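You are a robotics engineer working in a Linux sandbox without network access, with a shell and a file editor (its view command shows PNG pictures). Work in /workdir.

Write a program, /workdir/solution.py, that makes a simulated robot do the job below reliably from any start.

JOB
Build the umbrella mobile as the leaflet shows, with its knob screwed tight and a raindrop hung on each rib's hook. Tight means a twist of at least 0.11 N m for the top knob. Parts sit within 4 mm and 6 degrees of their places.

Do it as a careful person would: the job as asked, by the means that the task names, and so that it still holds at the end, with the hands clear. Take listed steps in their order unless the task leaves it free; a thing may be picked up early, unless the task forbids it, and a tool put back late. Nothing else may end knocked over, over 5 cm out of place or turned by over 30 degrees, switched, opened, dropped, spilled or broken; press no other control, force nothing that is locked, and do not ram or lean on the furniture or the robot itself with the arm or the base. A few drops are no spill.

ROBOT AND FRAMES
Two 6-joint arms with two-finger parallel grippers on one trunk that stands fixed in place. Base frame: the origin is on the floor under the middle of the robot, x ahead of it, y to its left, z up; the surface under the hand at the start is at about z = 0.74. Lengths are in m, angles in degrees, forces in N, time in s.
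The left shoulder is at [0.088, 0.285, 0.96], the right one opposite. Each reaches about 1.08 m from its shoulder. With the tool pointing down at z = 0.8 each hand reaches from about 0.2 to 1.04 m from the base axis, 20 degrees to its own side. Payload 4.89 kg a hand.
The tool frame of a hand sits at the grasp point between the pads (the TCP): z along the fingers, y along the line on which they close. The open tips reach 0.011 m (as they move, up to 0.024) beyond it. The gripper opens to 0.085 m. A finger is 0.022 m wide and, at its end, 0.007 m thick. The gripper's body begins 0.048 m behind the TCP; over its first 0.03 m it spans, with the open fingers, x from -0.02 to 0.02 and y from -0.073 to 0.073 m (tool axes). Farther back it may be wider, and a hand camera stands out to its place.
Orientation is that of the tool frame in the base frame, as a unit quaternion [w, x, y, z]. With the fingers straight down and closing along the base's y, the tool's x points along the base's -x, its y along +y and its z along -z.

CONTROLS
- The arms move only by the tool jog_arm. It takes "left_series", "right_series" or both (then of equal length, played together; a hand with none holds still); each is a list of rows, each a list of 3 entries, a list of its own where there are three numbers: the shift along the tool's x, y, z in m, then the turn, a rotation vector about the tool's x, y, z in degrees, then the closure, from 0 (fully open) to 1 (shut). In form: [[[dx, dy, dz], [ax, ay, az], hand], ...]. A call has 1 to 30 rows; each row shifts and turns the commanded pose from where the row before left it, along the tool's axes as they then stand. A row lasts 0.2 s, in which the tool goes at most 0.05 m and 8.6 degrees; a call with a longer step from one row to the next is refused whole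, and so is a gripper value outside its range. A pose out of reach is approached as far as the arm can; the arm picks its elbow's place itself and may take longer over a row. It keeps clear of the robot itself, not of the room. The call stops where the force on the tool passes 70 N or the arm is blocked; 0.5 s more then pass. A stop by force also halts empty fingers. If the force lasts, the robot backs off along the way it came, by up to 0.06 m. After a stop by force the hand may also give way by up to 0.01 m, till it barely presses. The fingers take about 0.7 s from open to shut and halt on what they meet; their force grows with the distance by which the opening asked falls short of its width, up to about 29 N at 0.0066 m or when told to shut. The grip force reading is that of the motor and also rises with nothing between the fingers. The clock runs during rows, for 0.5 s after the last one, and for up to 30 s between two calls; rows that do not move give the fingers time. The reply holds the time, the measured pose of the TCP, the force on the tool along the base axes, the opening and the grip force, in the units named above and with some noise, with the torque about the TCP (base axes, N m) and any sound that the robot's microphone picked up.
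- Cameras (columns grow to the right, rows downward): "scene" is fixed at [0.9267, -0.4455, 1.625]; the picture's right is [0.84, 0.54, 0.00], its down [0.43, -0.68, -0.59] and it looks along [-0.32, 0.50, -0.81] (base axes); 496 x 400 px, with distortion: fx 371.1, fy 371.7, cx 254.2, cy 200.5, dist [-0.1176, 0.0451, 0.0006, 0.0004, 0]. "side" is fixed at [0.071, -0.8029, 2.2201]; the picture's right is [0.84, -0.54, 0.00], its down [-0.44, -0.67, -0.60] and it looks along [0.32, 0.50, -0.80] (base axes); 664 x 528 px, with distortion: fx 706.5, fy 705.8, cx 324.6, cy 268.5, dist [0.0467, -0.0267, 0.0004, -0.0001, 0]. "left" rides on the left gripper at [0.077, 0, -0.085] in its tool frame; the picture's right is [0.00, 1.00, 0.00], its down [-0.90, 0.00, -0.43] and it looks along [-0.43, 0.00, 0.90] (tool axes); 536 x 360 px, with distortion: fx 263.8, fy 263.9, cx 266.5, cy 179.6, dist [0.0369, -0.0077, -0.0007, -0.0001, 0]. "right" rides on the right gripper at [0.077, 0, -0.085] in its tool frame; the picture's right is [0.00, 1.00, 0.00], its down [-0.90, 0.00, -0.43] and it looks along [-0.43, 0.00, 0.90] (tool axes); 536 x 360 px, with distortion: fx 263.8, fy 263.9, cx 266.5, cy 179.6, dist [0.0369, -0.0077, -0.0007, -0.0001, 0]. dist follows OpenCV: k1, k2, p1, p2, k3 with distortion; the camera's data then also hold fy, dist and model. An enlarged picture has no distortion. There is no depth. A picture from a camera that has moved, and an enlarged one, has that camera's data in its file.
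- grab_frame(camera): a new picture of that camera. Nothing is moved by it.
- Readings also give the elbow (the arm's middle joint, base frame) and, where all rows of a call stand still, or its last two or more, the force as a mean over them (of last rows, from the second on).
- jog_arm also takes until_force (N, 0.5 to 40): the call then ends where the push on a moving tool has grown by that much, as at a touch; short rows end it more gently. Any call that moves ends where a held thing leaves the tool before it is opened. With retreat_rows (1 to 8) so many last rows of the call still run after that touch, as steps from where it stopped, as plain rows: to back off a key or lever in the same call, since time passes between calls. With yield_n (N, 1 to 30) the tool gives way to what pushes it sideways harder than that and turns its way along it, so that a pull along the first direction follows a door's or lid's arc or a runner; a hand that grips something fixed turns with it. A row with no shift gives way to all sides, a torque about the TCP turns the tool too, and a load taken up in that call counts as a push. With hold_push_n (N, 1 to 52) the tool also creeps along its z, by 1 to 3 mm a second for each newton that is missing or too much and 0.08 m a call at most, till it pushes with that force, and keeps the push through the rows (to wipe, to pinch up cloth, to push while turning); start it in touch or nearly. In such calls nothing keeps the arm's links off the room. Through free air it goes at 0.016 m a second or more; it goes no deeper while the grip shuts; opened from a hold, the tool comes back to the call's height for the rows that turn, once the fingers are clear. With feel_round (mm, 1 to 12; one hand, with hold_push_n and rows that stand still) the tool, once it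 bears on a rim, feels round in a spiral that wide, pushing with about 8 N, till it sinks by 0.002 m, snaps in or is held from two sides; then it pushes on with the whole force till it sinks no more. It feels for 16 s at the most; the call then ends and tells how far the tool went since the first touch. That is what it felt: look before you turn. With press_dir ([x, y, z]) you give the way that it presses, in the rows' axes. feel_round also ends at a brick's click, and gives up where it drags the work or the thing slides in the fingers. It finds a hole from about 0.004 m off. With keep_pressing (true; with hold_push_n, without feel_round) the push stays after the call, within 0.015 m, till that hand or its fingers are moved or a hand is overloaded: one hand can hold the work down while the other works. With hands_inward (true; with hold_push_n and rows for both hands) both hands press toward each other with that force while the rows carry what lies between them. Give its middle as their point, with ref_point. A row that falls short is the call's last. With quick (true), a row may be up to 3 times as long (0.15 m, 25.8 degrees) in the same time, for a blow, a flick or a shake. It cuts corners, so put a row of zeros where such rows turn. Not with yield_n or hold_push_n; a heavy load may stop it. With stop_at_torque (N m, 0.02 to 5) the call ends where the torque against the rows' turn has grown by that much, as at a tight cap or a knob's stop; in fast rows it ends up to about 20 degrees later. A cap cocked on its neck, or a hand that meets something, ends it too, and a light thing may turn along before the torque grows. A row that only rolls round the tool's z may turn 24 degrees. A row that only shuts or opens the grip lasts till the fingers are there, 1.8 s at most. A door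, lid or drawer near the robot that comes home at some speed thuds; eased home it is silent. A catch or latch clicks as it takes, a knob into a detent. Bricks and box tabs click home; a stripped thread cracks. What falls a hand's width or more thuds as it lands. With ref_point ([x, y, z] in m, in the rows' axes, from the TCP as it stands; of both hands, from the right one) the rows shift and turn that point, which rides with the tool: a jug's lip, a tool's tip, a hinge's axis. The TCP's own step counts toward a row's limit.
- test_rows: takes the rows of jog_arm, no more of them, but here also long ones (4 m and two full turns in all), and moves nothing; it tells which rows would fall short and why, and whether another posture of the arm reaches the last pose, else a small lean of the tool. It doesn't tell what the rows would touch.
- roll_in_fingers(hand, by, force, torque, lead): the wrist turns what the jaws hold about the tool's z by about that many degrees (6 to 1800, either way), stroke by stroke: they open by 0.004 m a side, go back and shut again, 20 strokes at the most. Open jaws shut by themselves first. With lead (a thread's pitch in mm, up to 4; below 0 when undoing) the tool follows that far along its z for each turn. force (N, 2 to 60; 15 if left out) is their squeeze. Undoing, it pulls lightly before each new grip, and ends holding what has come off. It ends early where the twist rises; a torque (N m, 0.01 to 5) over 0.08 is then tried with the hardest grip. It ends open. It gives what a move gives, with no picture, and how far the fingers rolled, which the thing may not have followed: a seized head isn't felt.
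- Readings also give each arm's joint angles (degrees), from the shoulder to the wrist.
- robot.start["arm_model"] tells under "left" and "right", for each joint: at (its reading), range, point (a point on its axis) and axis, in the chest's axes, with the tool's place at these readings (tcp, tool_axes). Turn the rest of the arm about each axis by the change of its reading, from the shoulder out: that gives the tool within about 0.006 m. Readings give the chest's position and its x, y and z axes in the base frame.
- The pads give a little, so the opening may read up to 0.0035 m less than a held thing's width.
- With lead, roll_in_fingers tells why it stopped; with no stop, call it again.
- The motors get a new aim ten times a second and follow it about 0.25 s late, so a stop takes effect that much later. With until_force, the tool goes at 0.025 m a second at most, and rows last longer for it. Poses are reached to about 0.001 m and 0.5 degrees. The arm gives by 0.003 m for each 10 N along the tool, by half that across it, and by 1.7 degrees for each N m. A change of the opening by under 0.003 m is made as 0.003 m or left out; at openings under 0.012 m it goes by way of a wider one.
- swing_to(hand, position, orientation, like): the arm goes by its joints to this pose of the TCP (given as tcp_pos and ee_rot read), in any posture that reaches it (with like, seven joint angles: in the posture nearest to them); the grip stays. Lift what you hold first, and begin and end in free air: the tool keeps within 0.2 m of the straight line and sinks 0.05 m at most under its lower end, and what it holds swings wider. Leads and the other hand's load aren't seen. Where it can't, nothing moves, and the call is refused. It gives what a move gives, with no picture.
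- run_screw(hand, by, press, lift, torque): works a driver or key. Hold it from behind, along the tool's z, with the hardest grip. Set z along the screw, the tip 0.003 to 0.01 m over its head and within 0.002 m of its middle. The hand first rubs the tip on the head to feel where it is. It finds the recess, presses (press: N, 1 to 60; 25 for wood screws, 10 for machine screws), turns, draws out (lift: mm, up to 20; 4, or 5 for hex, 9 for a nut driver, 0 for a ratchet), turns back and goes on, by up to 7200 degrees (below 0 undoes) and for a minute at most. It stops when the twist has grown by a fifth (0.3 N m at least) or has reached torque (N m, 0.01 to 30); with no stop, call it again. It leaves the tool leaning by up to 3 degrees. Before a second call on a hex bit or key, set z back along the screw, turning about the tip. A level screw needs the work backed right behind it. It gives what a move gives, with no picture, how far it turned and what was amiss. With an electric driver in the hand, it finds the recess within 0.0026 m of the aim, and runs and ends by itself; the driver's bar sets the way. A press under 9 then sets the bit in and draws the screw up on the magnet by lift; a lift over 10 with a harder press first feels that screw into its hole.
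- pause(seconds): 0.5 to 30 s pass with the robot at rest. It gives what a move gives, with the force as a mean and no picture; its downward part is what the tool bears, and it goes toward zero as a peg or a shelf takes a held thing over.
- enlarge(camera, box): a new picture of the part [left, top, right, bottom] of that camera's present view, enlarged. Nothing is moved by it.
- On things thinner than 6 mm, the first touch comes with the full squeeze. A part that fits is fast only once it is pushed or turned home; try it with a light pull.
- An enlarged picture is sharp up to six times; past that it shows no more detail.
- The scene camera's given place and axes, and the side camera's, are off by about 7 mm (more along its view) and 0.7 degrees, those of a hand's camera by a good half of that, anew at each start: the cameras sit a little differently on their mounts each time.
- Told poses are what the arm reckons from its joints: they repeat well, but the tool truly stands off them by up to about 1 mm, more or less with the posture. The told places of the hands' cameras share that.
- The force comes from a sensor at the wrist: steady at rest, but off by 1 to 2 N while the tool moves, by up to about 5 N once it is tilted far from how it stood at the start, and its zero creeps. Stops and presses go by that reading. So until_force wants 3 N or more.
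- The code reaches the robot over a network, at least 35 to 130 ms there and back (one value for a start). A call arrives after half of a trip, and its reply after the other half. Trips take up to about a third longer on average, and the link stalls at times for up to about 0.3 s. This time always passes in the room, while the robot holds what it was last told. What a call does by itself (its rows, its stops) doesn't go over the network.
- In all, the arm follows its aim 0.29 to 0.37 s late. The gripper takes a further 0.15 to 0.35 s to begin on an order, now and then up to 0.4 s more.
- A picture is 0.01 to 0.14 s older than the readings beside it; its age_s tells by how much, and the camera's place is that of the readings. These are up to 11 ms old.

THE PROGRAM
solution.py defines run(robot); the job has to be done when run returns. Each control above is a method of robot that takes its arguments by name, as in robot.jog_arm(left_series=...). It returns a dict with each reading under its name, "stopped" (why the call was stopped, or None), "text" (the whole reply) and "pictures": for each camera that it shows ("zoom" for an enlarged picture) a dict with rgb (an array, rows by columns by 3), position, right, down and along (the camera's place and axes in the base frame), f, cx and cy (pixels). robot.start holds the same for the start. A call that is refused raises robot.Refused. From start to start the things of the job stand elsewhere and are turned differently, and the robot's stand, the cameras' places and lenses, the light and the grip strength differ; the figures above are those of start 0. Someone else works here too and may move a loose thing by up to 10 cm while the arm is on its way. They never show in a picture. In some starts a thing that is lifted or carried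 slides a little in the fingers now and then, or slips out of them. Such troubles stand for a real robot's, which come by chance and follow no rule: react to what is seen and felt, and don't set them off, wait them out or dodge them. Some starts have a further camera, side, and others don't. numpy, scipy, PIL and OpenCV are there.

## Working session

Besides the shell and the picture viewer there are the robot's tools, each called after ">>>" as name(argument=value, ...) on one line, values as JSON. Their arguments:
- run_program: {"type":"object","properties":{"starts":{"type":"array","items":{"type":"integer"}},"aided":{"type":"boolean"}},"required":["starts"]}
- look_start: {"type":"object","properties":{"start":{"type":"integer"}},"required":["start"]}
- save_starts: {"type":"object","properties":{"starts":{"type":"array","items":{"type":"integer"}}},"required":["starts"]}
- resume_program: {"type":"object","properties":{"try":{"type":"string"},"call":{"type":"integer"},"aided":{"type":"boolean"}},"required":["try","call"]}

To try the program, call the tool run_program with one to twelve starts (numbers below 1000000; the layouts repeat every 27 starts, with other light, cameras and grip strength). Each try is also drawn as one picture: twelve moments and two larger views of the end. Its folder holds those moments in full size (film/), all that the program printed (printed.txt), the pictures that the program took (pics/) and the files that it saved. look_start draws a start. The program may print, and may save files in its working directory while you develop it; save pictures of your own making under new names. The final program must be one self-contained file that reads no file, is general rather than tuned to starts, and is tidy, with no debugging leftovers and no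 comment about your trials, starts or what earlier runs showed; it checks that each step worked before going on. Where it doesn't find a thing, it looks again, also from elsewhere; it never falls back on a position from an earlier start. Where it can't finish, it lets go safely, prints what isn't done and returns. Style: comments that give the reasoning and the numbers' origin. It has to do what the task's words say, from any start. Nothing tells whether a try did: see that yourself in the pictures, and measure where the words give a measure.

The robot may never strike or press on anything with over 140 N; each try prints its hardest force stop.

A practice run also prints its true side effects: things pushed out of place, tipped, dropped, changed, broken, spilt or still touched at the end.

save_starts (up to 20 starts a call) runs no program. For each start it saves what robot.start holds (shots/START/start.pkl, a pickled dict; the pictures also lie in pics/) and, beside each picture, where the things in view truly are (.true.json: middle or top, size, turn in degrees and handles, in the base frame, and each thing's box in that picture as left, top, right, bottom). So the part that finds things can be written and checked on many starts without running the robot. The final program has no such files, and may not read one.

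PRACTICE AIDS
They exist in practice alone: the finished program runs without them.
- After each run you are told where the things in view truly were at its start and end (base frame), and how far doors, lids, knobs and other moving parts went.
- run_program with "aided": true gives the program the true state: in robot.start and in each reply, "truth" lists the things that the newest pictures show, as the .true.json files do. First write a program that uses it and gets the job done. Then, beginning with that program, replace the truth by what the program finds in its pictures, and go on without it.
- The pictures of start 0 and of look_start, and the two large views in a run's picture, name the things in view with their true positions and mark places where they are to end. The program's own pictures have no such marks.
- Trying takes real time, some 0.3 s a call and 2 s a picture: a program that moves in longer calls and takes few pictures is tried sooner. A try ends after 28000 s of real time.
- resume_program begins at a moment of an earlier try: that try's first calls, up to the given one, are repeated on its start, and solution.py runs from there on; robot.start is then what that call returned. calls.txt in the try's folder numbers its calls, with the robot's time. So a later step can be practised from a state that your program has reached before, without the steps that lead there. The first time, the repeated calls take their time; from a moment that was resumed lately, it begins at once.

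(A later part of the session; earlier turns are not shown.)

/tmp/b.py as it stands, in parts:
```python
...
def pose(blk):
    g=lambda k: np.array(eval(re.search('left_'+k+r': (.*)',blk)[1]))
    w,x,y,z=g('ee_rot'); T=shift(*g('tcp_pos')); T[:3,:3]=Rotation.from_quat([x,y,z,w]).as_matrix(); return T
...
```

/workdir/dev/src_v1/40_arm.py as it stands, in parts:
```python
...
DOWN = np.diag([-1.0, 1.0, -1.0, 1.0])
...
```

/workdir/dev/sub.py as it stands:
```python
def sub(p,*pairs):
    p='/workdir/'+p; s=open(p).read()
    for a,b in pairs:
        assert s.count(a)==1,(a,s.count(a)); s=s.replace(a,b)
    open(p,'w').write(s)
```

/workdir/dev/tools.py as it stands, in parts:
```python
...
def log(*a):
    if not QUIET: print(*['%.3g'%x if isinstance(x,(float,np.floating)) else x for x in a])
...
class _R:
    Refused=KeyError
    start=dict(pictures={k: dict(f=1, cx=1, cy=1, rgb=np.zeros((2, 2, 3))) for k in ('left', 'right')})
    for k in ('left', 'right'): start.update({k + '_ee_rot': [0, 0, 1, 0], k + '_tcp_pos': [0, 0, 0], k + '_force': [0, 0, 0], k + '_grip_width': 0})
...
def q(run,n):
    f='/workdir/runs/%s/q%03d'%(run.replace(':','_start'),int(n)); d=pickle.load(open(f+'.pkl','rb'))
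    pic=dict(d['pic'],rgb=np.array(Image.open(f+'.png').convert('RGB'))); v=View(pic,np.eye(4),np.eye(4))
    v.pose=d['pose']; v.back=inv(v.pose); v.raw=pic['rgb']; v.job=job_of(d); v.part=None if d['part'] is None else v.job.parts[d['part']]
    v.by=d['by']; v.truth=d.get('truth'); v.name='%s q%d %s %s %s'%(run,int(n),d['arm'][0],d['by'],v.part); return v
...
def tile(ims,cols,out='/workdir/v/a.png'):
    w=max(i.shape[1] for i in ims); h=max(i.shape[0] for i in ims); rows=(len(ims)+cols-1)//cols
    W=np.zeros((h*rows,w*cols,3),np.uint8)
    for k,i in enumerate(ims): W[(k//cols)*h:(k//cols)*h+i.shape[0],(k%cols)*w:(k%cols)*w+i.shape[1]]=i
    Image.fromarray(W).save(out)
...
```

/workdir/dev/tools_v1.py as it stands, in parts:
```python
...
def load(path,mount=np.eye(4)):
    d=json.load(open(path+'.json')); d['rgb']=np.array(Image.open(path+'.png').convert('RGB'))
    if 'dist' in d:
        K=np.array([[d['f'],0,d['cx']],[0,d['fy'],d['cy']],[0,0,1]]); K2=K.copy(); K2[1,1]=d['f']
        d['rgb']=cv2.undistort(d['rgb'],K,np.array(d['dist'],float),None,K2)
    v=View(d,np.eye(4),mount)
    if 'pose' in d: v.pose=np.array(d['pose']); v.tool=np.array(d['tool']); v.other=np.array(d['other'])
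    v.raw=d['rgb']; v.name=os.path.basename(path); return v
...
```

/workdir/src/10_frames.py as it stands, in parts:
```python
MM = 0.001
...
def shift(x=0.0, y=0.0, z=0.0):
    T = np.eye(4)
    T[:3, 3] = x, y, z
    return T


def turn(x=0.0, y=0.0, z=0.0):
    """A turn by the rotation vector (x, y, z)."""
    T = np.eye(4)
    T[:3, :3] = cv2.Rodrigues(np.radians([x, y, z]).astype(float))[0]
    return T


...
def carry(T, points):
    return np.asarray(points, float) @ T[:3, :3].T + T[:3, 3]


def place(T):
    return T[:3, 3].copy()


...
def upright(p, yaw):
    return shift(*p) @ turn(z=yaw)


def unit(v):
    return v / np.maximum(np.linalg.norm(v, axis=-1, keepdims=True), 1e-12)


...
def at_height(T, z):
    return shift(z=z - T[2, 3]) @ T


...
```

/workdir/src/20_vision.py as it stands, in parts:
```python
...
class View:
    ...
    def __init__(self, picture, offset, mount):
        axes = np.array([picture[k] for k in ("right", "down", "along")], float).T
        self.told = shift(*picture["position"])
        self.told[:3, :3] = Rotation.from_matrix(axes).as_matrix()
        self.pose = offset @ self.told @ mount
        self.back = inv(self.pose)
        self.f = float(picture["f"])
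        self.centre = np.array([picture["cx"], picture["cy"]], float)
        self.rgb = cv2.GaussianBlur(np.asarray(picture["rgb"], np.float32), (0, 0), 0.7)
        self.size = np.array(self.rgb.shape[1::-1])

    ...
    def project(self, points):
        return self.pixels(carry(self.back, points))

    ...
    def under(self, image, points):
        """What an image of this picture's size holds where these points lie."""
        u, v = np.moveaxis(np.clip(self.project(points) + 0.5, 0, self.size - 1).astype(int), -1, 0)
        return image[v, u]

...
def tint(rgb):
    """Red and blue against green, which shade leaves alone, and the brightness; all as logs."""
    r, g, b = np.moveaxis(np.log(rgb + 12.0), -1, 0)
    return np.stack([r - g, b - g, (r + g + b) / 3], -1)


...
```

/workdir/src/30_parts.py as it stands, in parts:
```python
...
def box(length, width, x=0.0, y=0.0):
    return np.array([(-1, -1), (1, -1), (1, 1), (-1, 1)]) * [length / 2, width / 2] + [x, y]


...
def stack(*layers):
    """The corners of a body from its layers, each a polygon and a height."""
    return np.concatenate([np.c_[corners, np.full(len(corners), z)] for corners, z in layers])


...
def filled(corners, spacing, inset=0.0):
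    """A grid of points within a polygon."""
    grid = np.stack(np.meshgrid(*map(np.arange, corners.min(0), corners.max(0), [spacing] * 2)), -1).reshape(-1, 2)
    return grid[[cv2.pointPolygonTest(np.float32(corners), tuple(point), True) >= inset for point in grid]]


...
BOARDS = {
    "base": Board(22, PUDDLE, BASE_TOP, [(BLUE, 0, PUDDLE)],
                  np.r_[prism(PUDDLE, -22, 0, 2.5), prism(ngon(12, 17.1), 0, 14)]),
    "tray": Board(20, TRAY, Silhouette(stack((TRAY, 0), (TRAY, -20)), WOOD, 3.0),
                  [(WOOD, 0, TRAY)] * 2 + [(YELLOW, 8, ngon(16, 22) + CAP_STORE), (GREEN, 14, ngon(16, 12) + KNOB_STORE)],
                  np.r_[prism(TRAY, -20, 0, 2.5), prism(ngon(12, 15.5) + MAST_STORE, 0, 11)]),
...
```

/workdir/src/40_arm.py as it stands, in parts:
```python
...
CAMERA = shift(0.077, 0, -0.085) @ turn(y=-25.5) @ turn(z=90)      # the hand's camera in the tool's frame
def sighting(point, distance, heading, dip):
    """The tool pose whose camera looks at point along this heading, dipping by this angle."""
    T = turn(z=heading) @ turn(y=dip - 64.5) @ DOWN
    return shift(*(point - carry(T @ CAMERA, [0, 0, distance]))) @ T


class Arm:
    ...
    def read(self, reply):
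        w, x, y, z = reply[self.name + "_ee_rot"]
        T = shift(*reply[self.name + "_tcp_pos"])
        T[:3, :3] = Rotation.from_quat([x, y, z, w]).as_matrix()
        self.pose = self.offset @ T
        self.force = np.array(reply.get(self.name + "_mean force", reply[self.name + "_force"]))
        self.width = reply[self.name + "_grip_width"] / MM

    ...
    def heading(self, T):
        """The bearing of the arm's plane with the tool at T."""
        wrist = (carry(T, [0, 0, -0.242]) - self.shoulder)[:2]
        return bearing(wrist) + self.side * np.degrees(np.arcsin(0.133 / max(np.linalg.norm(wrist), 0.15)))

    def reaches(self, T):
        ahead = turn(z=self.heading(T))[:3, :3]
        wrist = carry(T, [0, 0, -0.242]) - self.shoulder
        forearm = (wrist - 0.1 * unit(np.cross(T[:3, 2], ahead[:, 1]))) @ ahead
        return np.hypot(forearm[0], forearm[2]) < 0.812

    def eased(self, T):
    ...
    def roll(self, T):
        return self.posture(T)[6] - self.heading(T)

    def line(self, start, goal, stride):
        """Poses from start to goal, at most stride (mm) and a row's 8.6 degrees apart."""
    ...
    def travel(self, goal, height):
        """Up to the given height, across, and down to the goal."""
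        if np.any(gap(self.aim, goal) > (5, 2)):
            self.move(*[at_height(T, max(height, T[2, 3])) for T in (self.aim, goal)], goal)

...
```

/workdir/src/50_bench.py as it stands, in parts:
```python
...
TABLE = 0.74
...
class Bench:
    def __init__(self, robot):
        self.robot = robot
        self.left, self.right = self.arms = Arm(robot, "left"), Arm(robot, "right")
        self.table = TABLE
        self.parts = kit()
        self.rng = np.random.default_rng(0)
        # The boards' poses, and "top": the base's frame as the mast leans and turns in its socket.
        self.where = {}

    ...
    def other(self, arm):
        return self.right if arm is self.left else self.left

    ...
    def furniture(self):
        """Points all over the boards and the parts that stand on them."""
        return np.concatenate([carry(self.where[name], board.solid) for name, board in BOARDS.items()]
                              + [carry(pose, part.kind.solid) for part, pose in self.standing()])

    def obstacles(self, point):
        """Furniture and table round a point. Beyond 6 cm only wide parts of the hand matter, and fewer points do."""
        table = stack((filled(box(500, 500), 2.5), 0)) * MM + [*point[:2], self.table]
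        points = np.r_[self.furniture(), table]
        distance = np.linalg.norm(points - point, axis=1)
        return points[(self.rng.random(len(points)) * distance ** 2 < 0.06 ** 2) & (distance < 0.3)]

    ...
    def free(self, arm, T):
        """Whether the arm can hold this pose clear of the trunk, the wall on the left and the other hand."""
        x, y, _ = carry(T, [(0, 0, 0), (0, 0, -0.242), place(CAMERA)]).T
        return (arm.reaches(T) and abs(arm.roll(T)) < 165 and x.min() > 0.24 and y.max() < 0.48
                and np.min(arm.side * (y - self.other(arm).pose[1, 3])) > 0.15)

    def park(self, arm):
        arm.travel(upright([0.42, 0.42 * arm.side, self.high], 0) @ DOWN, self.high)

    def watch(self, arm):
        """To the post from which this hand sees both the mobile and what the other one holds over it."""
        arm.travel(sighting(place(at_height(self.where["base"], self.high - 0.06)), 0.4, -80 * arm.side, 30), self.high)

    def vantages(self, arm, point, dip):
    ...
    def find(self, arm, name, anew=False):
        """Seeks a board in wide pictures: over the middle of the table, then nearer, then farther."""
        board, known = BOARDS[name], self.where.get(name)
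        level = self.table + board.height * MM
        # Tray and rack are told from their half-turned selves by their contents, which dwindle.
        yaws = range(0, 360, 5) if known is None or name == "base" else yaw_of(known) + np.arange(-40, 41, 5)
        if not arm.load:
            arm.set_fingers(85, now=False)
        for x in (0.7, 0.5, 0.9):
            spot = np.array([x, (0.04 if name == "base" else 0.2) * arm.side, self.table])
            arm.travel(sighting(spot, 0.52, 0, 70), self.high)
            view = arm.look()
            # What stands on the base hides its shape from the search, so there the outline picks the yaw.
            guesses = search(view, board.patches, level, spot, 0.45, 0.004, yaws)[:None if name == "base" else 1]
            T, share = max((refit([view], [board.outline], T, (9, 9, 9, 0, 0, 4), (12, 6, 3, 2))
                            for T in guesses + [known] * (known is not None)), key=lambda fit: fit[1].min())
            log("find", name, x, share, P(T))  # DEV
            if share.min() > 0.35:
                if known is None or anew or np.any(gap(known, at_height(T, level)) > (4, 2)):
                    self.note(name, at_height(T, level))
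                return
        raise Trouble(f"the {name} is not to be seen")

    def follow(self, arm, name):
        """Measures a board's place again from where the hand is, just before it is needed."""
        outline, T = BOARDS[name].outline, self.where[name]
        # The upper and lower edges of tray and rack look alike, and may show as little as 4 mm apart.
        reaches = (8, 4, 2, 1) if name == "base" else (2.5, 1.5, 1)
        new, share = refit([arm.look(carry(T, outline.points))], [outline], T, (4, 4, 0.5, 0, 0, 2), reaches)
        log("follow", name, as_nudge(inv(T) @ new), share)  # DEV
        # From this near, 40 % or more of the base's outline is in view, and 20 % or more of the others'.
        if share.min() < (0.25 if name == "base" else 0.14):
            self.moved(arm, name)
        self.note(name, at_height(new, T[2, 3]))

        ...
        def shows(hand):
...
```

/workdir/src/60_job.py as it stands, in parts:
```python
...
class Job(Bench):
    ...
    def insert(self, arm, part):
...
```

```bash
cd /workdir && grep -v "guess" runs/021_start82/log.txt | sed -n 1,110p | cut -c1-190
```

```text
c6 p1 t10 find rack 0.7 [[0.83]] [0.6347 0.2456 0.7505 yaw -118.67]
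c8 p2 t13 find tray 0.7 [[0.96]] [0.7483 -0.2737 0.7603 yaw -87.00]
c11 p3 t20 find base 0.7 [[0.99]] [0.7380 -0.0436 0.7635 yaw 5.92]
c13 p4 t26 follow base [3.03 2.74 2.19 0.   0.   0.06] [[0.75]]
c15 p4 t32 collar 32.8 [-0.08  0.02  0.  ]
c20 p5 t41 follow base [ 1.58  1.35  1.91  0.    0.   -0.07] [[0.78]]
c37 p11 t77 calibrate left -0.4 [-2.12  1.07  3.39 -0.09  0.1  -0.26  0.64 -3.14  0.05  0.18] [0.85 0.79 0.77 0.81 0.79 0.94]
c53 p17 t113 calibrate right -0.6 [-1.27 -1.42  1.2  -0.48 -0.05 -0.09  0.56 -0.23  0.07  0.08] [0.71 0.71 0.74 0.8  0.76 0.95]
c55 p18 t118 find tray 0.7 [[0.96]] [0.7512 -0.2752 0.7618 yaw -86.89]
c57 p19 t122 find rack 0.7 [[0.82]] [0.6373 0.2441 0.7478 yaw -118.34]
c57 p19 t122 == checkpoint duck 1 stored
c60 p20 t133 follow tray [-0.71  0.92  0.41  0.    0.   -0.05] [[0.42]]
c63 p20 t139 gripped duck 1 4 4 [-0.31  0.1   0.32]
c64 p20 t141 lifted 0.31
c67 p21 t148 pad [-0.5   0.   -0.55  0.    0.    0.  ] [[0.59]]
c67 p21 t148 inspect duck 1 [ 0.93 -0.   -0.24 -0.   -0.03  0.  ] [0.69]
c69 p22 t152 follow base [-0.05  0.12 -0.21  0.    0.    0.02] [[0.51]]
c72 p22 t158 felt duck 1 6 [0. 0. 0. 0. 0. 0.] True [0.13 0.79 8.84] [-0.2  0.  -0.1]
c75 p22 t162 felt duck 1 6 (1.1, 0, 0, 0, 0, 0) True [-0.1   0.16  9.24] [-2.7  0.8  0.8]
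c80 p22 t169 felt duck 1 6 (-1.1, 0, 0, 0, 0, 0) True [0.81 0.77 0.34] [0.2 0.3 0.9]
c84 p23 t176 confirm duck 1 left [0.56 0.37] [[0.74]] 0.66
c84 p23 t176 == checkpoint duck 2 stored
c86 p24 t181 follow tray [0.23 0.27 0.03 0.   0.   0.11] [[0.55]]
c91 p24 t190 gripped duck 2 4 4 [-0.59  0.04  0.28]
c92 p24 t192 lifted 0.64
c95 p25 t200 pad [-0.11  0.    0.21 -0.    0.    0.  ] [[0.46]]
c95 p25 t200 inspect duck 2 [ 0.97 -0.    3.87  0.   -0.58  0.  ] [0.7]
c97 p26 t204 follow base [-0.15 -0.27  0.14  0.    0.   -0.28] [[0.53]]
c101 p26 t211 felt duck 2 6 [0. 0. 0. 0. 0. 0.] True [0.04 0.81 6.24] [-0.5  0.2  0.9]
c106 p26 t218 felt duck 2 6 (1.1, 0, 0, 0, 0, 0) True [-1.25 -0.23  6.56] [-3.6  1.8  0.6]
c111 p26 t225 felt duck 2 6 (-1.1, 0, 0, 0, 0, 0) True [ 0.26 -0.49 14.24] [ 2.3  1.5 -2. ]
c115 p26 t231 felt duck 2 6 (0, 1.1, 0, 0, 0, 0) True [0.12 1.02 6.34] [ 1.1 -1.7  1.4]
c120 p26 t238 felt duck 2 6 (0, -1.1, 0, 0, 0, 0) True [ 0.   -0.71  6.54] [-0.9  3.3  0.2]
c121 p26 t239 TROUBLE the duck 2 did not go home
c125 p27 t246 pad [-0.22 -0.    0.04 -0.    0.    0.  ] [[0.41]]
c125 p27 t246 inspect duck 2 [0.05 0.   6.02 0.   0.34 0.  ] [0.7]
c127 p28 t251 follow base [-0.09 -1.09  0.02  0.    0.    0.34] [[0.53]]
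c129 p28 t255 felt duck 2 6 [0. 0. 0. 0. 0. 0.] True [0.41 0.39 0.32] [-0.2  1.3  1.3]
c133 p29 t261 confirm duck 2 left [0.94 0.32] [[0.74]] 0.665
c133 p29 t261 == checkpoint splash 1 stored
c135 p30 t267 follow tray [-0.15 -0.19  0.21  0.    0.    0.  ] [[0.57]]
c138 p30 t273 gripped splash 1 4 4 [-0.49  0.46  0.01]
c139 p30 t275 lifted -0.07
c142 p31 t283 pad [ 0.36  0.   -0.16  0.    0.    0.  ] [[0.29]]
c142 p31 t283 inspect splash 1 [ 1.08  0.   -0.03 -0.   -0.11  0.  ] [0.54]
c144 p32 t286 follow base [ 0.15  0.26 -0.11  0.    0.    0.26] [[0.44]]
c146 p32 t291 felt splash 1 6 [0. 0. 0. 0. 0. 0.] True [0.67 0.33 8.73] [-0.5  0.7  0.6]
c151 p32 t298 felt splash 1 6 (1.1, 0, 0, 0, 0, 0) True [-0.58 -0.11 10.34] [-1.5  0.5  0.5]
c156 p32 t305 felt splash 1 6 (-1.1, 0, 0, 0, 0, 0) True [0.68 0.13 0.23] [-0.1  1.6  1.7]
c160 p33 t311 confirm splash 1 left [0.4  0.22] [[0.86]] 0.578
c160 p33 t311 == checkpoint splash 2 stored
c162 p34 t317 follow tray [0.31 0.35 0.16 0.   0.   0.05] [[0.65]]
c167 p34 t326 gripped splash 2 4 4 [-0.24  0.66  0.54]
c168 p34 t328 lifted 0.63
c171 p35 t334 pad [-0.16  0.    0.02 -0.   -0.    0.  ] [[0.4]]
c171 p35 t334 inspect splash 2 [-0.92  0.   -0.27 -0.   -0.11  0.  ] [0.48]
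c173 p36 t338 follow base [-0.43  0.05 -0.04  0.    0.    0.14] [[0.51]]
c177 p36 t346 felt splash 2 6 [0. 0. 0. 0. 0. 0.] True [0.07 0.35 0.26] [-0.7  0.9  1.1]
c181 p37 t352 confirm splash 2 left [0.75 0.01] [[0.86]] 0.583
c181 p37 t352 == checkpoint mast stored
c183 p38 t357 follow tray [ 0.03  0.25  0.53  0.    0.   -0.06] [[0.56]]
c187 p38 t364 gripped mast 10 10 [-0.16  1.15  0.48]
c188 p38 t366 lifted 0.95
c192 p40 t371 inspect mast [ 1.74 -0.09 14.3   0.33 -1.01  0.  ] [0.4  0.   0.   0.57 0.16 0.  ]
c194 p41 t377 follow base [ 0.46 -0.03 -0.23  0.    0.   -0.03] [[0.76]]
c198 p41 t384 felt mast 6 [0. 0. 0. 0. 0. 0.] True [ 0.45  1.19 33.12] [0.2 0.9 1.1]
c198 p41 t384 TROUBLE the mast did not go home
c203 p43 t390 inspect mast [ 1.47  0.01  1.4   0.19 -0.84  0.  ] [0.38 0.36 0.   0.57 0.22 0.  ]
c205 p44 t393 follow base [ 0.05 -0.03 -0.18  0.    0.    0.05] [[0.75]]
c209 p44 t399 felt mast 6 [0. 0. 0. 0. 0. 0.] True [ 2.88  0.47 52.02] [-0.6  1.2  4.7]
c209 p44 t399 TROUBLE the mast did not go home
c212 p44 t404 STOPPED jog_arm stopped in row 7 (right hand): the held thing left the tool; the commanded pose is now the measured one
c212 p44 t404 HEARD heard: thudstopped in row 7 (right hand): the held thing le
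c212 p44 t404 TROUBLE the mast has slipped out of the fingers
c212 p44 t404 == checkpoint mast lost
c215 p45 t413 find base 0.7 [[0.76]] [0.6597 -0.0270 0.7614 yaw 5.91]
c217 p46 t416 find rack 0.7 [[0.83]] [0.6373 0.2439 0.7481 yaw -118.38]
c220 p47 t425 find tray 0.7 [[0.9]] [0.7517 -0.2750 0.7615 yaw -86.79]
c227 p50 t442 locate mast [ 0.74 -0.01  0.77] 0.741 [730.14 -14.93 776.31  55.06  89.64  52.44]
c233 p53 t460 closer mast [ 0.82 -0.01  0.76] 0.778 [ 731.91  -15.3   774.81 -118.28   28.06  -98.38]
c233 p53 t460 gather mast 218 2.01 16 [  15.64   -9.03   87.61 -100.54   26.94  117.91] False
c236 p53 t477 reached False -2.65 [-0.5  0.6  0. ]
c238 p53 t480 gripped mast 15.5 16 [-0.41  0.5  -0.15]
c239 p53 t482 lifted 0.3
c244 p55 t492 inspect mast [ 0.37 -0.01  0.41 -6.38  0.13  1.1 ] [0.66 0.16 0.54 0.58 0.   0.55]
c244 p55 t492 pass mast 75 0.000323 10 [   0.      0.    158.    127.28 -127.28   -0.  ] 78.8 42.9
c250 p55 t512 gripped mast 10 10 [-0.23  2.64 -1.89]
c257 p57 t530 inspect mast [-0.7  -0.44  1.36 -0.33 -0.99  1.57] [0.82 0.02 0.76 0.84 0.44 0.59]
c259 p58 t533 follow base [-0.2   0.02 -0.14  0.    0.   -0.03] [[0.71]]
c261 p58 t538 felt mast 6 [0. 0. 0. 0. 0. 0.] True [-1.15 -0.45  2.84] [-0.6  0.4  0.6]
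c262 p58 t540 felt mast 12 [0. 0. 0. 0. 0. 0.] True [-1.77 -0.64 -2.25] [-0.7  0.7  0.9]
c266 p59 t546 confirm mast right [1.23 0.35] [[0.69]] 1
c266 p59 t546 == checkpoint hub stored
c269 p60 t556 follow tray [-0.14 -0.22  0.37  0.    0.    0.03] [[0.84]]
c274 p60 t565 gripped hub 56 56 [-0.71  0.51 -0.05]
c275 p60 t567 lifted 0.51
c279 p62 t574 inspect hub [ 1.76 -0.35  0.3  -0.21 -0.07  0.  ] [0.74 0.54]
c281 p63 t578 follow base [ 0.08  0.   -0.1   0.    0.    0.01] [[0.69]]
c286 p63 t591 felt hub 6 [0. 0. 0. 0. 0. 0.] True [ 0.38 -0.55  2.1 ] [-0.5  0.5  1.3]
c290 p64 t597 confirm hub left [0.33 0.24] [[0.77]] 1
c290 p64 t597 == checkpoint rib 1 stored
c293 p65 t605 follow rack [-0.87  0.25  0.62  0.    0.   -0.14] [[0.38]]
c296 p65 t611 gripped rib 1 4 4 [-1.05  0.76 -0.23]
c297 p65 t613 lifted 0.22
c299 p65 t616 HEARD heard: thud
c300 p65 t618 CHAOS rib 1 [ 556.8  284.6 1074.5]
c300 p65 t618 TROUBLE the rib 1 has been dropped on purpose
c303 p66 t628 find base 0.7 [[0.61]] [0.6600 -0.0267 0.7608 yaw 6.58]
c305 p67 t632 find rack 0.7 [[0.73]] [0.6371 0.2440 0.7484 yaw -118.38]
c308 p68 t640 find tray 0.7 [[0.98]] [0.7515 -0.2747 0.7615 yaw -86.79]
```

```bash
cd /workdir && ls shots | tr '\n' ' ' && cat > /tmp/a.py <<'E'
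exec(open('/workdir/dev/tools.py').read())
a=Arm(_R(),'left')
for d in sorted(glob.glob('shots/*/start.pkl'),key=lambda s:int(s.split('/')[1])):
    s=pickle.load(open(d,'rb')); a.read(s); T=a.pose
    ahead=turn(z=a.heading(T))[:3,:3]; w=carry(T,[0,0,-0.242])
    print(d.split('/')[1], np.array(s['left_tcp_pos']), np.array(s['right_tcp_pos']), np.round(w-0.1*unit(np.cross(T[:3,2],ahead[:,1]))+0.126*ahead[:,1],3).tolist(), s['left_elbow'])
E
python3 /tmp/a.py
```

```text
0 1 10 11 12 13 2 3 4 5 6 7 8 9 0 [0.57 0.39 1.05] [ 0.53 -0.19  1.05] [0.442, 0.49, 1.295] [0.0681, 0.414, 1.3849]
1 [0.68 0.39 1.01] [ 0.53 -0.17  1.01] [0.562, 0.495, 1.255] [0.191, 0.434, 1.3638]
2 [0.51 0.23 1.06] [ 0.54 -0.16  1.05] [0.427, 0.368, 1.305] [0.0449, 0.4152, 1.3851]
3 [0.69 0.4  1.06] [ 0.54 -0.13  1.06] [0.567, 0.507, 1.304] [0.1861, 0.4361, 1.366]
4 [0.66 0.34 1.08] [ 0.53 -0.17  1.07] [0.548, 0.46, 1.325] [0.1609, 0.4229, 1.373]
5 [0.53 0.3  1.02] [ 0.63 -0.24  1.07] [0.429, 0.421, 1.259] [0.0578, 0.413, 1.3851]
6 [0.71 0.36 0.98] [ 0.54 -0.15  0.99] [0.601, 0.472, 1.226] [0.2309, 0.4322, 1.349]
7 [0.71 0.36 1.04] [ 0.53 -0.18  0.98] [0.591, 0.478, 1.279] [0.21, 0.431, 1.358]
8 [0.54 0.35 1.06] [ 0.55 -0.1   1.05] [0.428, 0.461, 1.305] [0.0469, 0.411, 1.385]
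9 [0.46 0.31 1.09] [ 0.57 -0.2   1.06] [0.356, 0.433, 1.329] [-0.0321, 0.407, 1.3751]
10 [0.65 0.4  1.04] [ 0.54 -0.16  1.05] [0.527, 0.505, 1.287] [0.1519, 0.4311, 1.3752]
11 [0.63 0.39 1.05] [ 0.64 -0.22  1.02] [0.51, 0.492, 1.289] [0.1331, 0.4261, 1.3789]
12 [0.67 0.4  1.09] [ 0.65 -0.24  1.08] [0.55, 0.505, 1.328] [0.168, 0.4328, 1.371]
13 [0.62 0.36 1.01] [ 0.54 -0.14  1.  ] [0.507, 0.476, 1.252] [0.1389, 0.4239, 1.3781]
```

View /workdir/start0/pics/000_side.png

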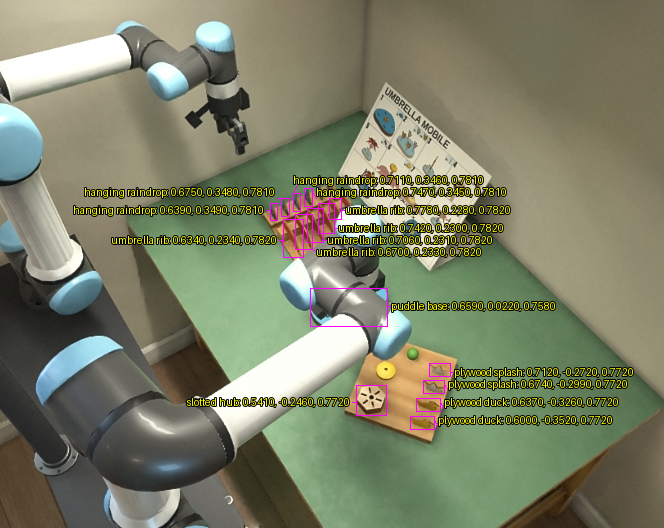

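```bash
cd /workdir && cat > /tmp/a.py <<'E'
exec(open('/workdir/dev/tools.py').read())
ims=[]
for d in sorted(glob.glob('shots/*/start.pkl'),key=lambda s:int(s.split('/')[1])):
    s=pickle.load(open(d,'rb')); 
    if 'side' not in s['pictures']: continue
    p=s['pictures']['side']
    xs=np.arange(0.1,1.3,0.004); ys=np.arange(0.8,-0.9,-0.004)
    X,Y=np.meshgrid(xs,ys); Pw=np.stack([X,Y,0*X+0.74],-1)-np.array(p['position'])
    R=np.array([p['right'],p['down'],p['along']]); c=(Pw@R.T).reshape(-1,3)
    K=np.array([[p['f'],0,p['cx']],[0,p.get('fy',p['f']),p['cy']],[0,0,1]])
    uv=cv2.projectPoints(c,np.zeros(3),np.zeros(3),K,np.array(p.get('dist',[0]*5),float))[0].reshape(*X.shape,2).astype(np.float32)
    im=cv2.remap(np.asarray(p['rgb']).astype(np.uint8),uv,None,cv2.INTER_LINEAR)
    for x in (0.3,1.0,1.1): cv2.line(im,(int((x-0.1)/0.004),0),(int((x-0.1)/0.004),500),(255,0,255),1)
    for y in (0.6,0.5,-0.7): cv2.line(im,(0,int((0.8-y)/0.004)),(500,int((0.8-y)/0.004)),(255,255,0),1)
    cv2.putText(im,d.split('/')[1],(3,14),0,0.5,(255,255,255),1); ims.append(im)
tile(ims,5); print(len(ims))
E
python3 /tmp/a.py
```

```text
14
```

View /workdir/v/a.png

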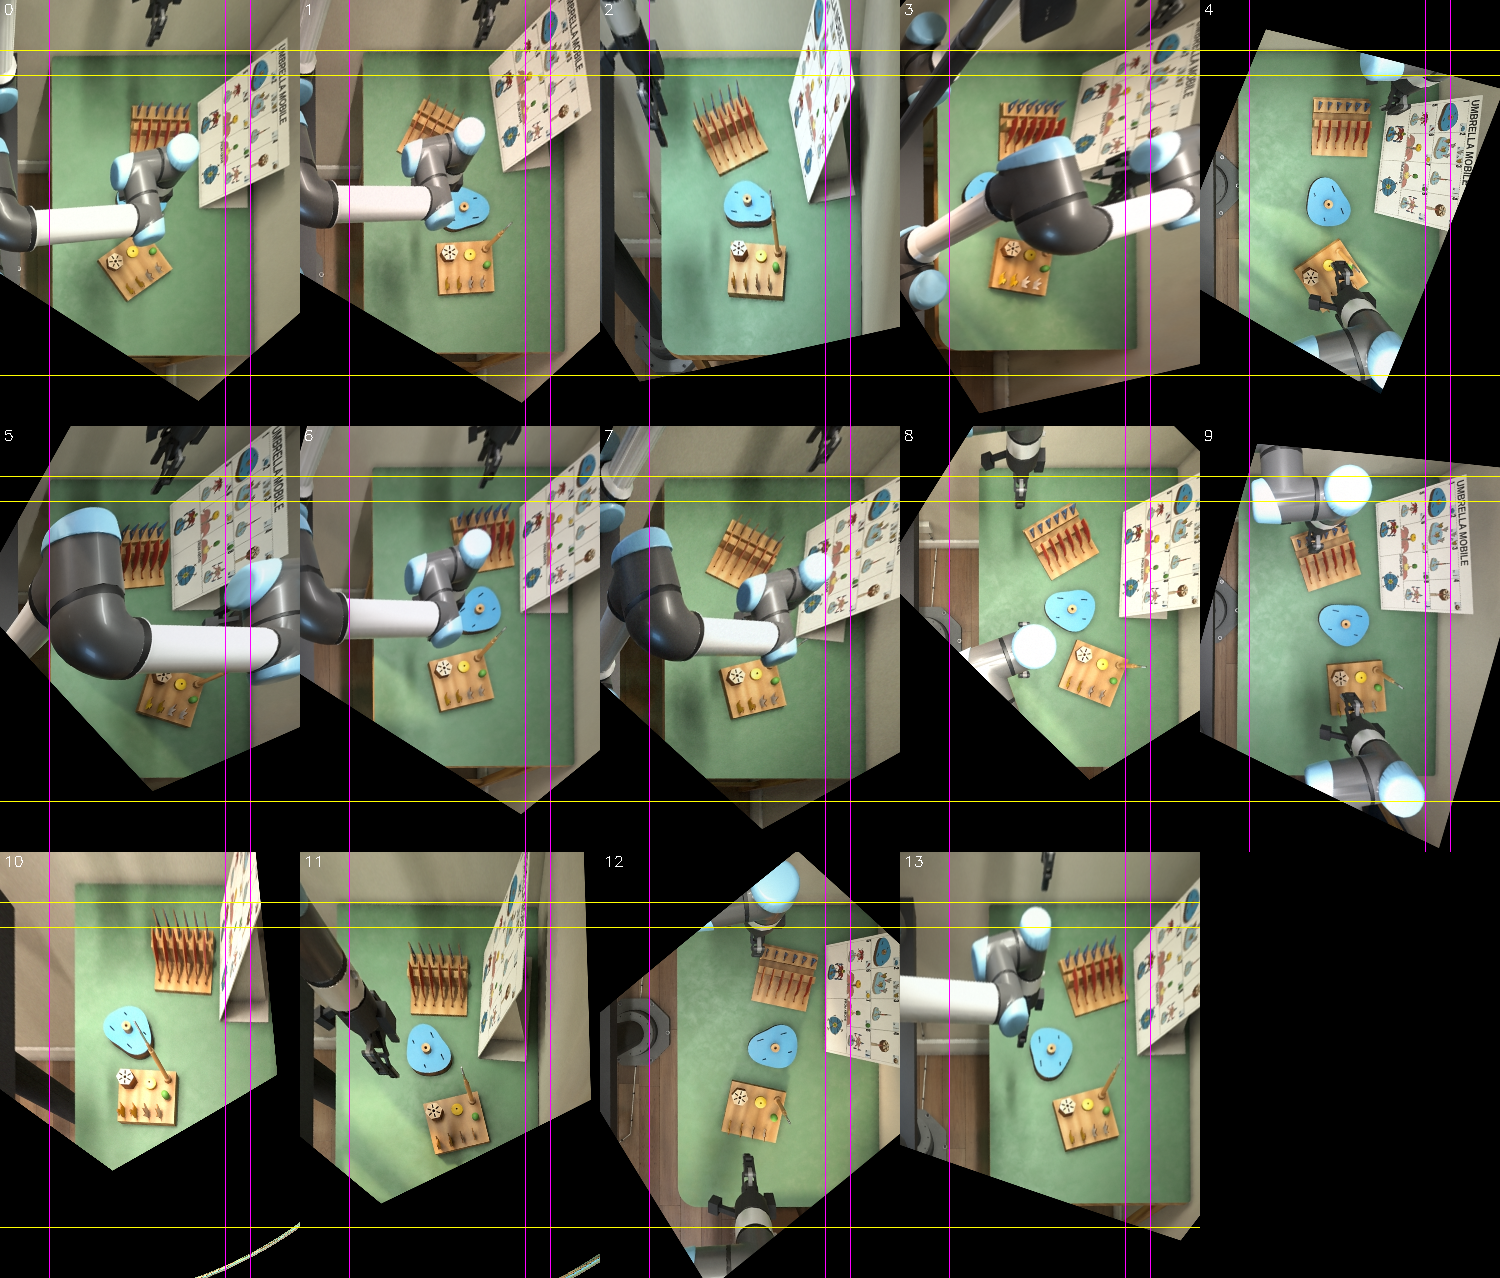

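```bash
cd /workdir && cat > /tmp/a.py <<'E'
exec(open('/workdir/dev/tools.py').read())
for d in sorted(glob.glob('runs/01[3-9]_*')+glob.glob('runs/02*')):
    if not os.path.exists(d+'/q001.pkl'): continue
    try: v=q(d.split('/')[1].replace('_start',':'),1)
    except Exception as e: continue
    if v.by!='find': continue
    strip=np.moveaxis(np.mgrid[0.45:0.75:0.01,0.45:0.75:0.005,0:1],0,-1)[:,:,0]+[0,0,0.74]
    t=np.median(tint(v.under(v.rgb,strip))[...,:2],axis=0)
    step=np.linalg.norm(t[2:]-t[:-2],axis=1); i=np.argmax(step)
    print(d, int(d.split('start')[1])%27, '%.3f'%strip[0,i,1], '%.2f'%step[i], '%.2f'%np.max(step[np.abs(np.arange(len(step))-i)>3]), v.shows(v.project(strip)).mean().round(2))
E
python3 /tmp/a.py; for d in runs/01[89]_* runs/02*; do echo $d $(grep -h "checkpoint drop 1 stored\|checkpoint knob stored\|checkpoint cap stored" $d/log.txt | cut -d' ' -f1,6); done
```

```text
runs/016_start27 0 0.450 0.00 0.00 0.0
runs/016_start29 2 0.555 0.01 0.00 0.0
runs/017_start27 0 0.450 0.00 0.00 0.0
runs/017_start29 2 0.555 0.01 0.00 0.0
runs/017_start30 3 0.640 0.00 0.00 0.0
runs/017_start32 5 0.450 0.02 0.00 0.0
runs/017_start34 7 0.600 0.00 0.00 0.0
runs/017_start37 10 0.450 0.00 0.00 0.0
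runs/018_start28 1 0.450 0.00 0.00 0.0
runs/018_start29 2 0.665 0.00 0.00 0.0
runs/018_start31 4 0.525 0.01 0.01 0.0
runs/018_start32 5 0.450 0.02 0.00 0.0
runs/018_start33 6 0.495 0.00 0.00 0.0
runs/018_start34 7 0.600 0.00 0.00 0.0
runs/018_start35 8 0.585 0.00 0.00 0.0
runs/018_start37 10 0.535 0.00 0.00 0.0
runs/019_start36 9 0.450 0.00 0.00 0.0
runs/019_start38 11 0.450 0.00 0.00 0.0
runs/019_start39 12 0.450 0.00 0.00 0.0
runs/019_start40 13 0.620 0.00 0.00 0.0
runs/019_start54 0 0.610 0.00 0.00 0.0
runs/019_start55 1 0.450 0.00 0.00 0.0
runs/019_start57 3 0.575 0.00 0.00 0.0
runs/019_start58 4 0.515 0.01 0.00 0.0
runs/020_start59 5 0.580 0.00 0.00 0.0
runs/020_start61 7 0.450 0.00 0.00 0.0
runs/020_start63 9 0.705 0.01 0.00 0.0
runs/020_start65 11 0.450 0.00 0.00 0.0
runs/021_start81 0 0.595 0.27 0.01 0.8
runs/021_start82 1 0.595 0.25 0.01 0.8
runs/021_start84 3 0.590 0.26 0.01 0.8
runs/021_start86 5 0.600 0.24 0.01 0.79
runs/021_start88 7 0.580 0.27 0.01 0.78
runs/021_start90 9 0.590 0.25 0.02 0.79
runs/018_start28
runs/018_start29
runs/018_start31
runs/018_start32
runs/018_start33
runs/018_start34
runs/018_start35
runs/018_start37
runs/019_start36 c426 cap
runs/019_start38 c306 cap c325 knob c366 drop
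runs/019_start39 c286 cap c307 knob c346 drop
runs/019_start40 c305 cap c325 knob c364 drop
runs/019_start54 c278 cap c300 knob c330 drop
runs/019_start55 c311 cap c331 knob c371 drop
runs/019_start57 c284 cap c304 knob c343 drop
runs/019_start58
runs/020_start59
runs/020_start61
runs/020_start63
runs/020_start65
runs/021_start81 c500 cap c554 knob
runs/021_start82 c751 cap c806 knob
runs/021_start84 c486 cap c653 knob c744 drop
runs/021_start86 c773 cap c825 knob
runs/021_start88 c537 cap c787 knob
runs/021_start90 c572 cap c625 knob
```

```bash
cd /workdir && cat > /tmp/a.py <<'E'
exec(open('/workdir/dev/tools.py').read())
import re
for d in sorted(glob.glob('runs/01[6-9]_*')+glob.glob('runs/02*')):
  for m in list(re.finditer(r'p(\d+) t\d+ find rack.*?\[\[.*?\]\] \[(.*?) yaw (.*?)\]',open(d+'/log.txt').read()))[:2]:
    try: v=q(d.split('/')[1].replace('_start',':'),m.group(1))
    except Exception as e: print(d,e); continue
    strip=np.moveaxis(np.mgrid[0.45:0.75:0.01,0.5:0.75:0.005,0:1],0,-1)[:,:,0]+[0,0,0.74]
    t=np.median(tint(v.under(v.rgb,strip))[...,:2],axis=0)
    step=np.linalg.norm(t[2:]-t[:-2],axis=1); i=np.argmax(step)
    print(d, int(d.split('start')[1])%27, '%.3f'%strip[0,i+1,1], '%.2f'%step[i], '%.2f'%np.max(step[np.abs(np.arange(len(step))-i)>3]), v.shows(v.project(strip)).mean().round(2), end=' | ')
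  print()
E
python3 /tmp/a.py
```

```text
runs/016_start27 0 0.590 0.26 0.01 0.75 | 
runs/016_start29 2 0.595 0.24 0.01 0.75 | runs/016_start29 2 0.595 0.23 0.01 0.74 | 
runs/017_start27 0 0.590 0.26 0.01 0.76 | runs/017_start27 0 0.595 0.25 0.01 0.77 | 
runs/017_start29 2 0.595 0.25 0.02 0.75 | runs/017_start29 2 0.595 0.26 0.01 0.76 | 
runs/017_start30 3 0.590 0.28 0.01 0.75 | runs/017_start30 3 0.595 0.26 0.01 0.76 | 
runs/017_start32 5 0.590 0.25 0.01 0.74 | runs/017_start32 5 0.595 0.23 0.02 0.73 | 
runs/017_start34 7 0.595 0.27 0.01 0.76 | runs/017_start34 7 0.595 0.26 0.01 0.75 | 
runs/017_start37 10 0.640 0.27 0.01 0.75 | runs/017_start37 10 0.640 0.27 0.01 0.75 | 
runs/018_start28 1 0.595 0.27 0.01 0.74 | runs/018_start28 1 0.595 0.26 0.01 0.75 | 
runs/018_start29 2 0.595 0.25 0.01 0.75 | runs/018_start29 2 0.595 0.26 0.01 0.75 | 
runs/018_start31 4 0.590 0.27 0.01 0.76 | runs/018_start31 4 0.590 0.27 0.01 0.75 | 
runs/018_start32 5 0.590 0.26 0.01 0.75 | runs/018_start32 5 0.595 0.24 0.01 0.75 | 
runs/018_start33 6 0.645 0.29 0.01 0.75 | runs/018_start33 6 0.645 0.28 0.01 0.73 | 
runs/018_start34 7 0.595 0.27 0.01 0.76 | runs/018_start34 7 0.595 0.26 0.01 0.74 | 
runs/018_start35 8 0.645 0.28 0.01 0.76 | runs/018_start35 8 0.645 0.27 0.01 0.74 | 
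runs/018_start37 10 0.640 0.27 0.01 0.75 | runs/018_start37 10 0.645 0.27 0.01 0.76 | 
runs/019_start36 9 0.595 0.26 0.01 0.74 | runs/019_start36 9 0.595 0.26 0.01 0.74 | 
runs/019_start38 11 0.595 0.26 0.01 0.75 | runs/019_start38 11 0.595 0.26 0.01 0.73 | 
runs/019_start39 12 0.585 0.27 0.01 0.76 | runs/019_start39 12 0.595 0.26 0.01 0.77 | 
runs/019_start40 13 0.590 0.29 0.01 0.75 | runs/019_start40 13 0.595 0.28 0.01 0.79 | 
runs/019_start54 0 0.590 0.27 0.01 0.77 | runs/019_start54 0 0.595 0.25 0.01 0.78 | 
runs/019_start55 1 0.605 0.27 0.02 0.75 | runs/019_start55 1 0.595 0.25 0.01 0.67 | 
runs/019_start57 3 0.590 0.24 0.01 0.75 | runs/019_start57 3 0.590 0.28 0.01 0.72 | 
runs/019_start58 4 0.590 0.25 0.02 0.76 | runs/019_start58 4 0.595 0.27 0.01 0.77 | 
runs/020_start59 5 0.590 0.26 0.01 0.75 | runs/020_start59 5 0.590 0.26 0.02 0.75 | 
runs/020_start61 7 0.585 0.26 0.01 0.76 | runs/020_start61 7 0.595 0.26 0.01 0.78 | 
runs/020_start63 9 0.590 0.24 0.01 0.74 | runs/020_start63 9 0.595 0.24 0.01 0.78 | 
runs/020_start65 11 0.590 0.26 0.01 0.76 | runs/020_start65 11 0.590 0.24 0.02 0.77 | 
runs/021_start81 0 0.600 0.27 0.01 0.75 | runs/021_start81 0 0.595 0.27 0.01 0.73 | 
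runs/021_start82 1 0.600 0.25 0.01 0.75 | runs/021_start82 1 0.595 0.27 0.01 0.74 | 
runs/021_start84 3 0.595 0.26 0.01 0.76 | runs/021_start84 3 0.595 0.26 0.01 0.75 | 
runs/021_start86 5 0.605 0.24 0.01 0.75 | runs/021_start86 5 0.595 0.26 0.01 0.69 | 
runs/021_start88 7 0.585 0.27 0.01 0.74 | runs/021_start88 7 0.595 0.25 0.01 0.78 | 
runs/021_start90 9 0.595 0.25 0.02 0.75 | runs/021_start90 9 0.595 0.26 0.01 0.74 | 
```

```bash
cd /workdir && cat > /tmp/e.py <<'E'
import sys; sys.path.insert(0,'/workdir/dev')
from sub import sub
sub('src/40_arm.py',
('''    def reaches(self, T):
        ahead = turn(z=self.heading(T))[:3, :3]
        wrist = carry(T, [0, 0, -0.242]) - self.shoulder
        forearm = (wrist - 0.1 * unit(np.cross(T[:3, 2], ahead[:, 1]))) @ ahead
        return np.hypot(forearm[0], forearm[2]) < 0.812
''','''    def forearm(self, T):
        """Where the forearm ends with the tool at T."""
        across = turn(z=self.heading(T))[:3, 1]
        return carry(T, [0, 0, -0.242]) - 0.1 * unit(np.cross(T[:3, 2], across)) + 0.133 * self.side * across

    def reaches(self, T):
        return np.linalg.norm(self.forearm(T) - self.shoulder) < 0.812
'''))
E
python3 /tmp/e.py; cat > /tmp/a.py <<'E'
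exec(open('/workdir/dev/tools.py').read())
a=Arm(_R(),'left')
for x in (0.5,0.6,0.68):
  for y in (-0.05,0,0.05,0.08):
    T=sighting(np.array([x,y,1.015]),0.4,-80,30); print(x,y,np.round(place(T),3).tolist(),np.round(a.forearm(T),3).tolist())
for y in (0.36,0.38,0.42): print(a.forearm(upright([0.42,y,1.075],0)@DOWN).round(3).tolist())
E
python3 /tmp/a.py; grep -h "calibrate left" -B3 runs/019*/log.txt runs/02*/log.txt | grep "find base" | cut -c1-90
```

```text
0.5 -0.05 [0.459, 0.181, 1.189] [0.325, 0.441, 1.381]
0.5 0 [0.459, 0.231, 1.189] [0.309, 0.475, 1.391]
0.5 0.05 [0.459, 0.281, 1.189] [0.296, 0.507, 1.4]
0.5 0.08 [0.459, 0.311, 1.189] [0.29, 0.526, 1.405]
0.6 -0.05 [0.559, 0.181, 1.189] [0.428, 0.443, 1.38]
0.6 0 [0.559, 0.231, 1.189] [0.414, 0.481, 1.388]
0.6 0.05 [0.559, 0.281, 1.189] [0.403, 0.517, 1.395]
0.6 0.08 [0.559, 0.311, 1.189] [0.398, 0.539, 1.399]
0.68 -0.05 [0.639, 0.181, 1.189] [0.509, 0.444, 1.38]
0.68 0 [0.639, 0.231, 1.189] [0.497, 0.483, 1.386]
0.68 0.05 [0.639, 0.281, 1.189] [0.487, 0.522, 1.392]
0.68 0.08 [0.639, 0.311, 1.189] [0.482, 0.545, 1.396]
[0.295, 0.47, 1.317]
[0.289, 0.482, 1.317]
[0.278, 0.507, 1.317]
c9 p3 t15 find base 0.7 [[0.89]] [0.6728 0.0085 0.7669 yaw 167.44]
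c8 p3 t13 find base 0.7 [[0.87]] [0.6197 -0.0063 0.7622 yaw 115.66]
c10 p3 t17 find base 0.7 [[0.83]] [0.6531 0.0208 0.7569 yaw -18.33]
c8 p3 t14 find base 0.7 [[0.67]] [0.4536 0.0110 0.7539 yaw -27.41]
c7 p3 t11 find base 0.7 [[0.89]] [0.6014 -0.0135 0.7643 yaw 111.74]
c7 p3 t11 find base 0.7 [[0.9]] [0.6777 0.0073 0.7578 yaw 167.22]
c7 p3 t11 find base 0.7 [[0.91]] [0.6203 -0.0099 0.7599 yaw 114.92]
c9 p3 t17 find base 0.7 [[0.86]] [0.6487 0.0245 0.7601 yaw -17.83]
c10 p3 t17 find base 0.7 [[0.62]] [0.4481 0.0068 0.7666 yaw -28.19]
c10 p3 t17 find base 0.7 [[0.97]] [0.5590 -0.0388 0.7647 yaw 10.14]
c9 p3 t15 find base 0.7 [[0.89]] [0.6643 0.0093 0.7635 yaw 167.70]
```

```bash
cd /workdir && cat > /tmp/e.py <<'E'
import sys; sys.path.insert(0,'/workdir/dev')
from sub import sub
sub('src/50_bench.py',
('''        self.table = TABLE
''','''        self.table, self.wall = TABLE, 0.57         # the table's z and the y of the wall on its left, till they are measured
'''),
('''        """Furniture and table round a point. Beyond 6 cm only wide parts of the hand matter, and fewer points do."""
        table = stack((filled(box(500, 500), 2.5), 0)) * MM + [*point[:2], self.table]
        points = np.r_[self.furniture(), table]
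        distance''','''        """What stands round a point. Beyond 6 cm only wide parts of the hand matter, and fewer points do."""
        sheet = stack((filled(box(540, 540), 2.5), 0)) * MM
        # The leaflet stands somewhere behind the rack and leans back by 25 degrees; it is taken to be as near as can be.
        behind = max(carry(self.where["rack"], BOARDS["rack"].outline.points)[:, 0].max() + 0.015, point[0] + 0.02)
        points = np.r_[self.furniture(), sheet + [*point[:2], self.table],
                       carry(shift(point[0], self.wall, self.table) @ turn(x=90), sheet),
                       carry(shift(behind, 0.22, self.table) @ turn(y=-65), sheet)]
        distance'''),
('''        x, y, _ = carry(T, [(0, 0, 0), (0, 0, -0.242), place(CAMERA)]).T
        return (arm.reaches(T) and abs(arm.roll(T)) < 165 and x.min() > 0.24 and y.max() < 0.48
                and np.min(arm.side * (y - self.other(arm).pose[1, 3])) > 0.15)
''','''        x, y, _ = carry(T, [(0, 0, -0.242), (0, 0, -0.048), place(CAMERA)]).T
        # Forearm and wrist are 0.12 m thick.
        return (arm.reaches(T) and abs(arm.roll(T)) < 165 and x.min() > 0.24
                and max(arm.forearm(T)[1], y[0], y[1], y[2] - 0.03) < self.wall - 0.072
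                and np.min(arm.side * (y - self.other(arm).pose[1, 3])) > 0.16)
'''),
('''upright([0.42, 0.42 * arm.side, self.high], 0)''','''upright([0.42, 0.39 * arm.side, self.high], 0)'''),
('''        arm.travel(sighting(place(at_height(self.where["base"], self.high - 0.06)), 0.4, -80 * arm.side, 30), self.high)
''','''        post = sighting(place(at_height(self.where["base"], self.high - 0.06)), 0.4, -80 * arm.side, 30)
        arm.travel(shift(y=min(self.wall - 0.08 - arm.forearm(post)[1], 0)) @ post, self.high)
'''),
('''            if share.min() > 0.35:
                if known is None''','''            if share.min() > 0.35:
                if name == "rack":
                    self.find_wall(view, spot)
                if known is None'''),
('''    def follow(self, arm, name):''','''    def find_wall(self, view, spot):
        """The wall begins where the table's colour ends, left of the spot that is in the middle of the view."""
        strip = np.moveaxis(np.mgrid[-0.2:0.05:0.01, 0.3:0.55:0.005, 0:1], 0, -1)[:, :, 0] + spot
        tints = np.median(tint(view.under(view.rgb, strip))[..., :2], axis=0)
        self.wall = strip[0, 1 + np.argmax(np.linalg.norm(tints[2:] - tints[:-2], axis=1)), 1]
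        log("wall", self.wall)  # DEV

    def follow(self, arm, name):'''),
)
E
python3 /tmp/e.py; cat build.py
```

```text
import sys,glob
a=dict(x.split('=',1) for x in sys.argv[1:] if '=' in x)
s=''.join(open(f).read() for f in sorted(glob.glob('/workdir/src/*.py')))
if 'final' in sys.argv:
    s=''.join(l for l in s.splitlines(True) if not l.rstrip().endswith('# DEV')).replace('#F ','')
else:
    s+=open('/workdir/dev/hooks.py').read()
    s+='RESUME = %r\nSTOP_AT = %r\n'%(open(a['resume'],'rb').read() if 'resume' in a else None,a.get('stop'))
    if 'extra' in a: s+=open(a['extra']).read()
compile(s,'solution.py','exec'); open('/workdir/solution.py','w').write(s); print(len(s.splitlines()),'lines')
```

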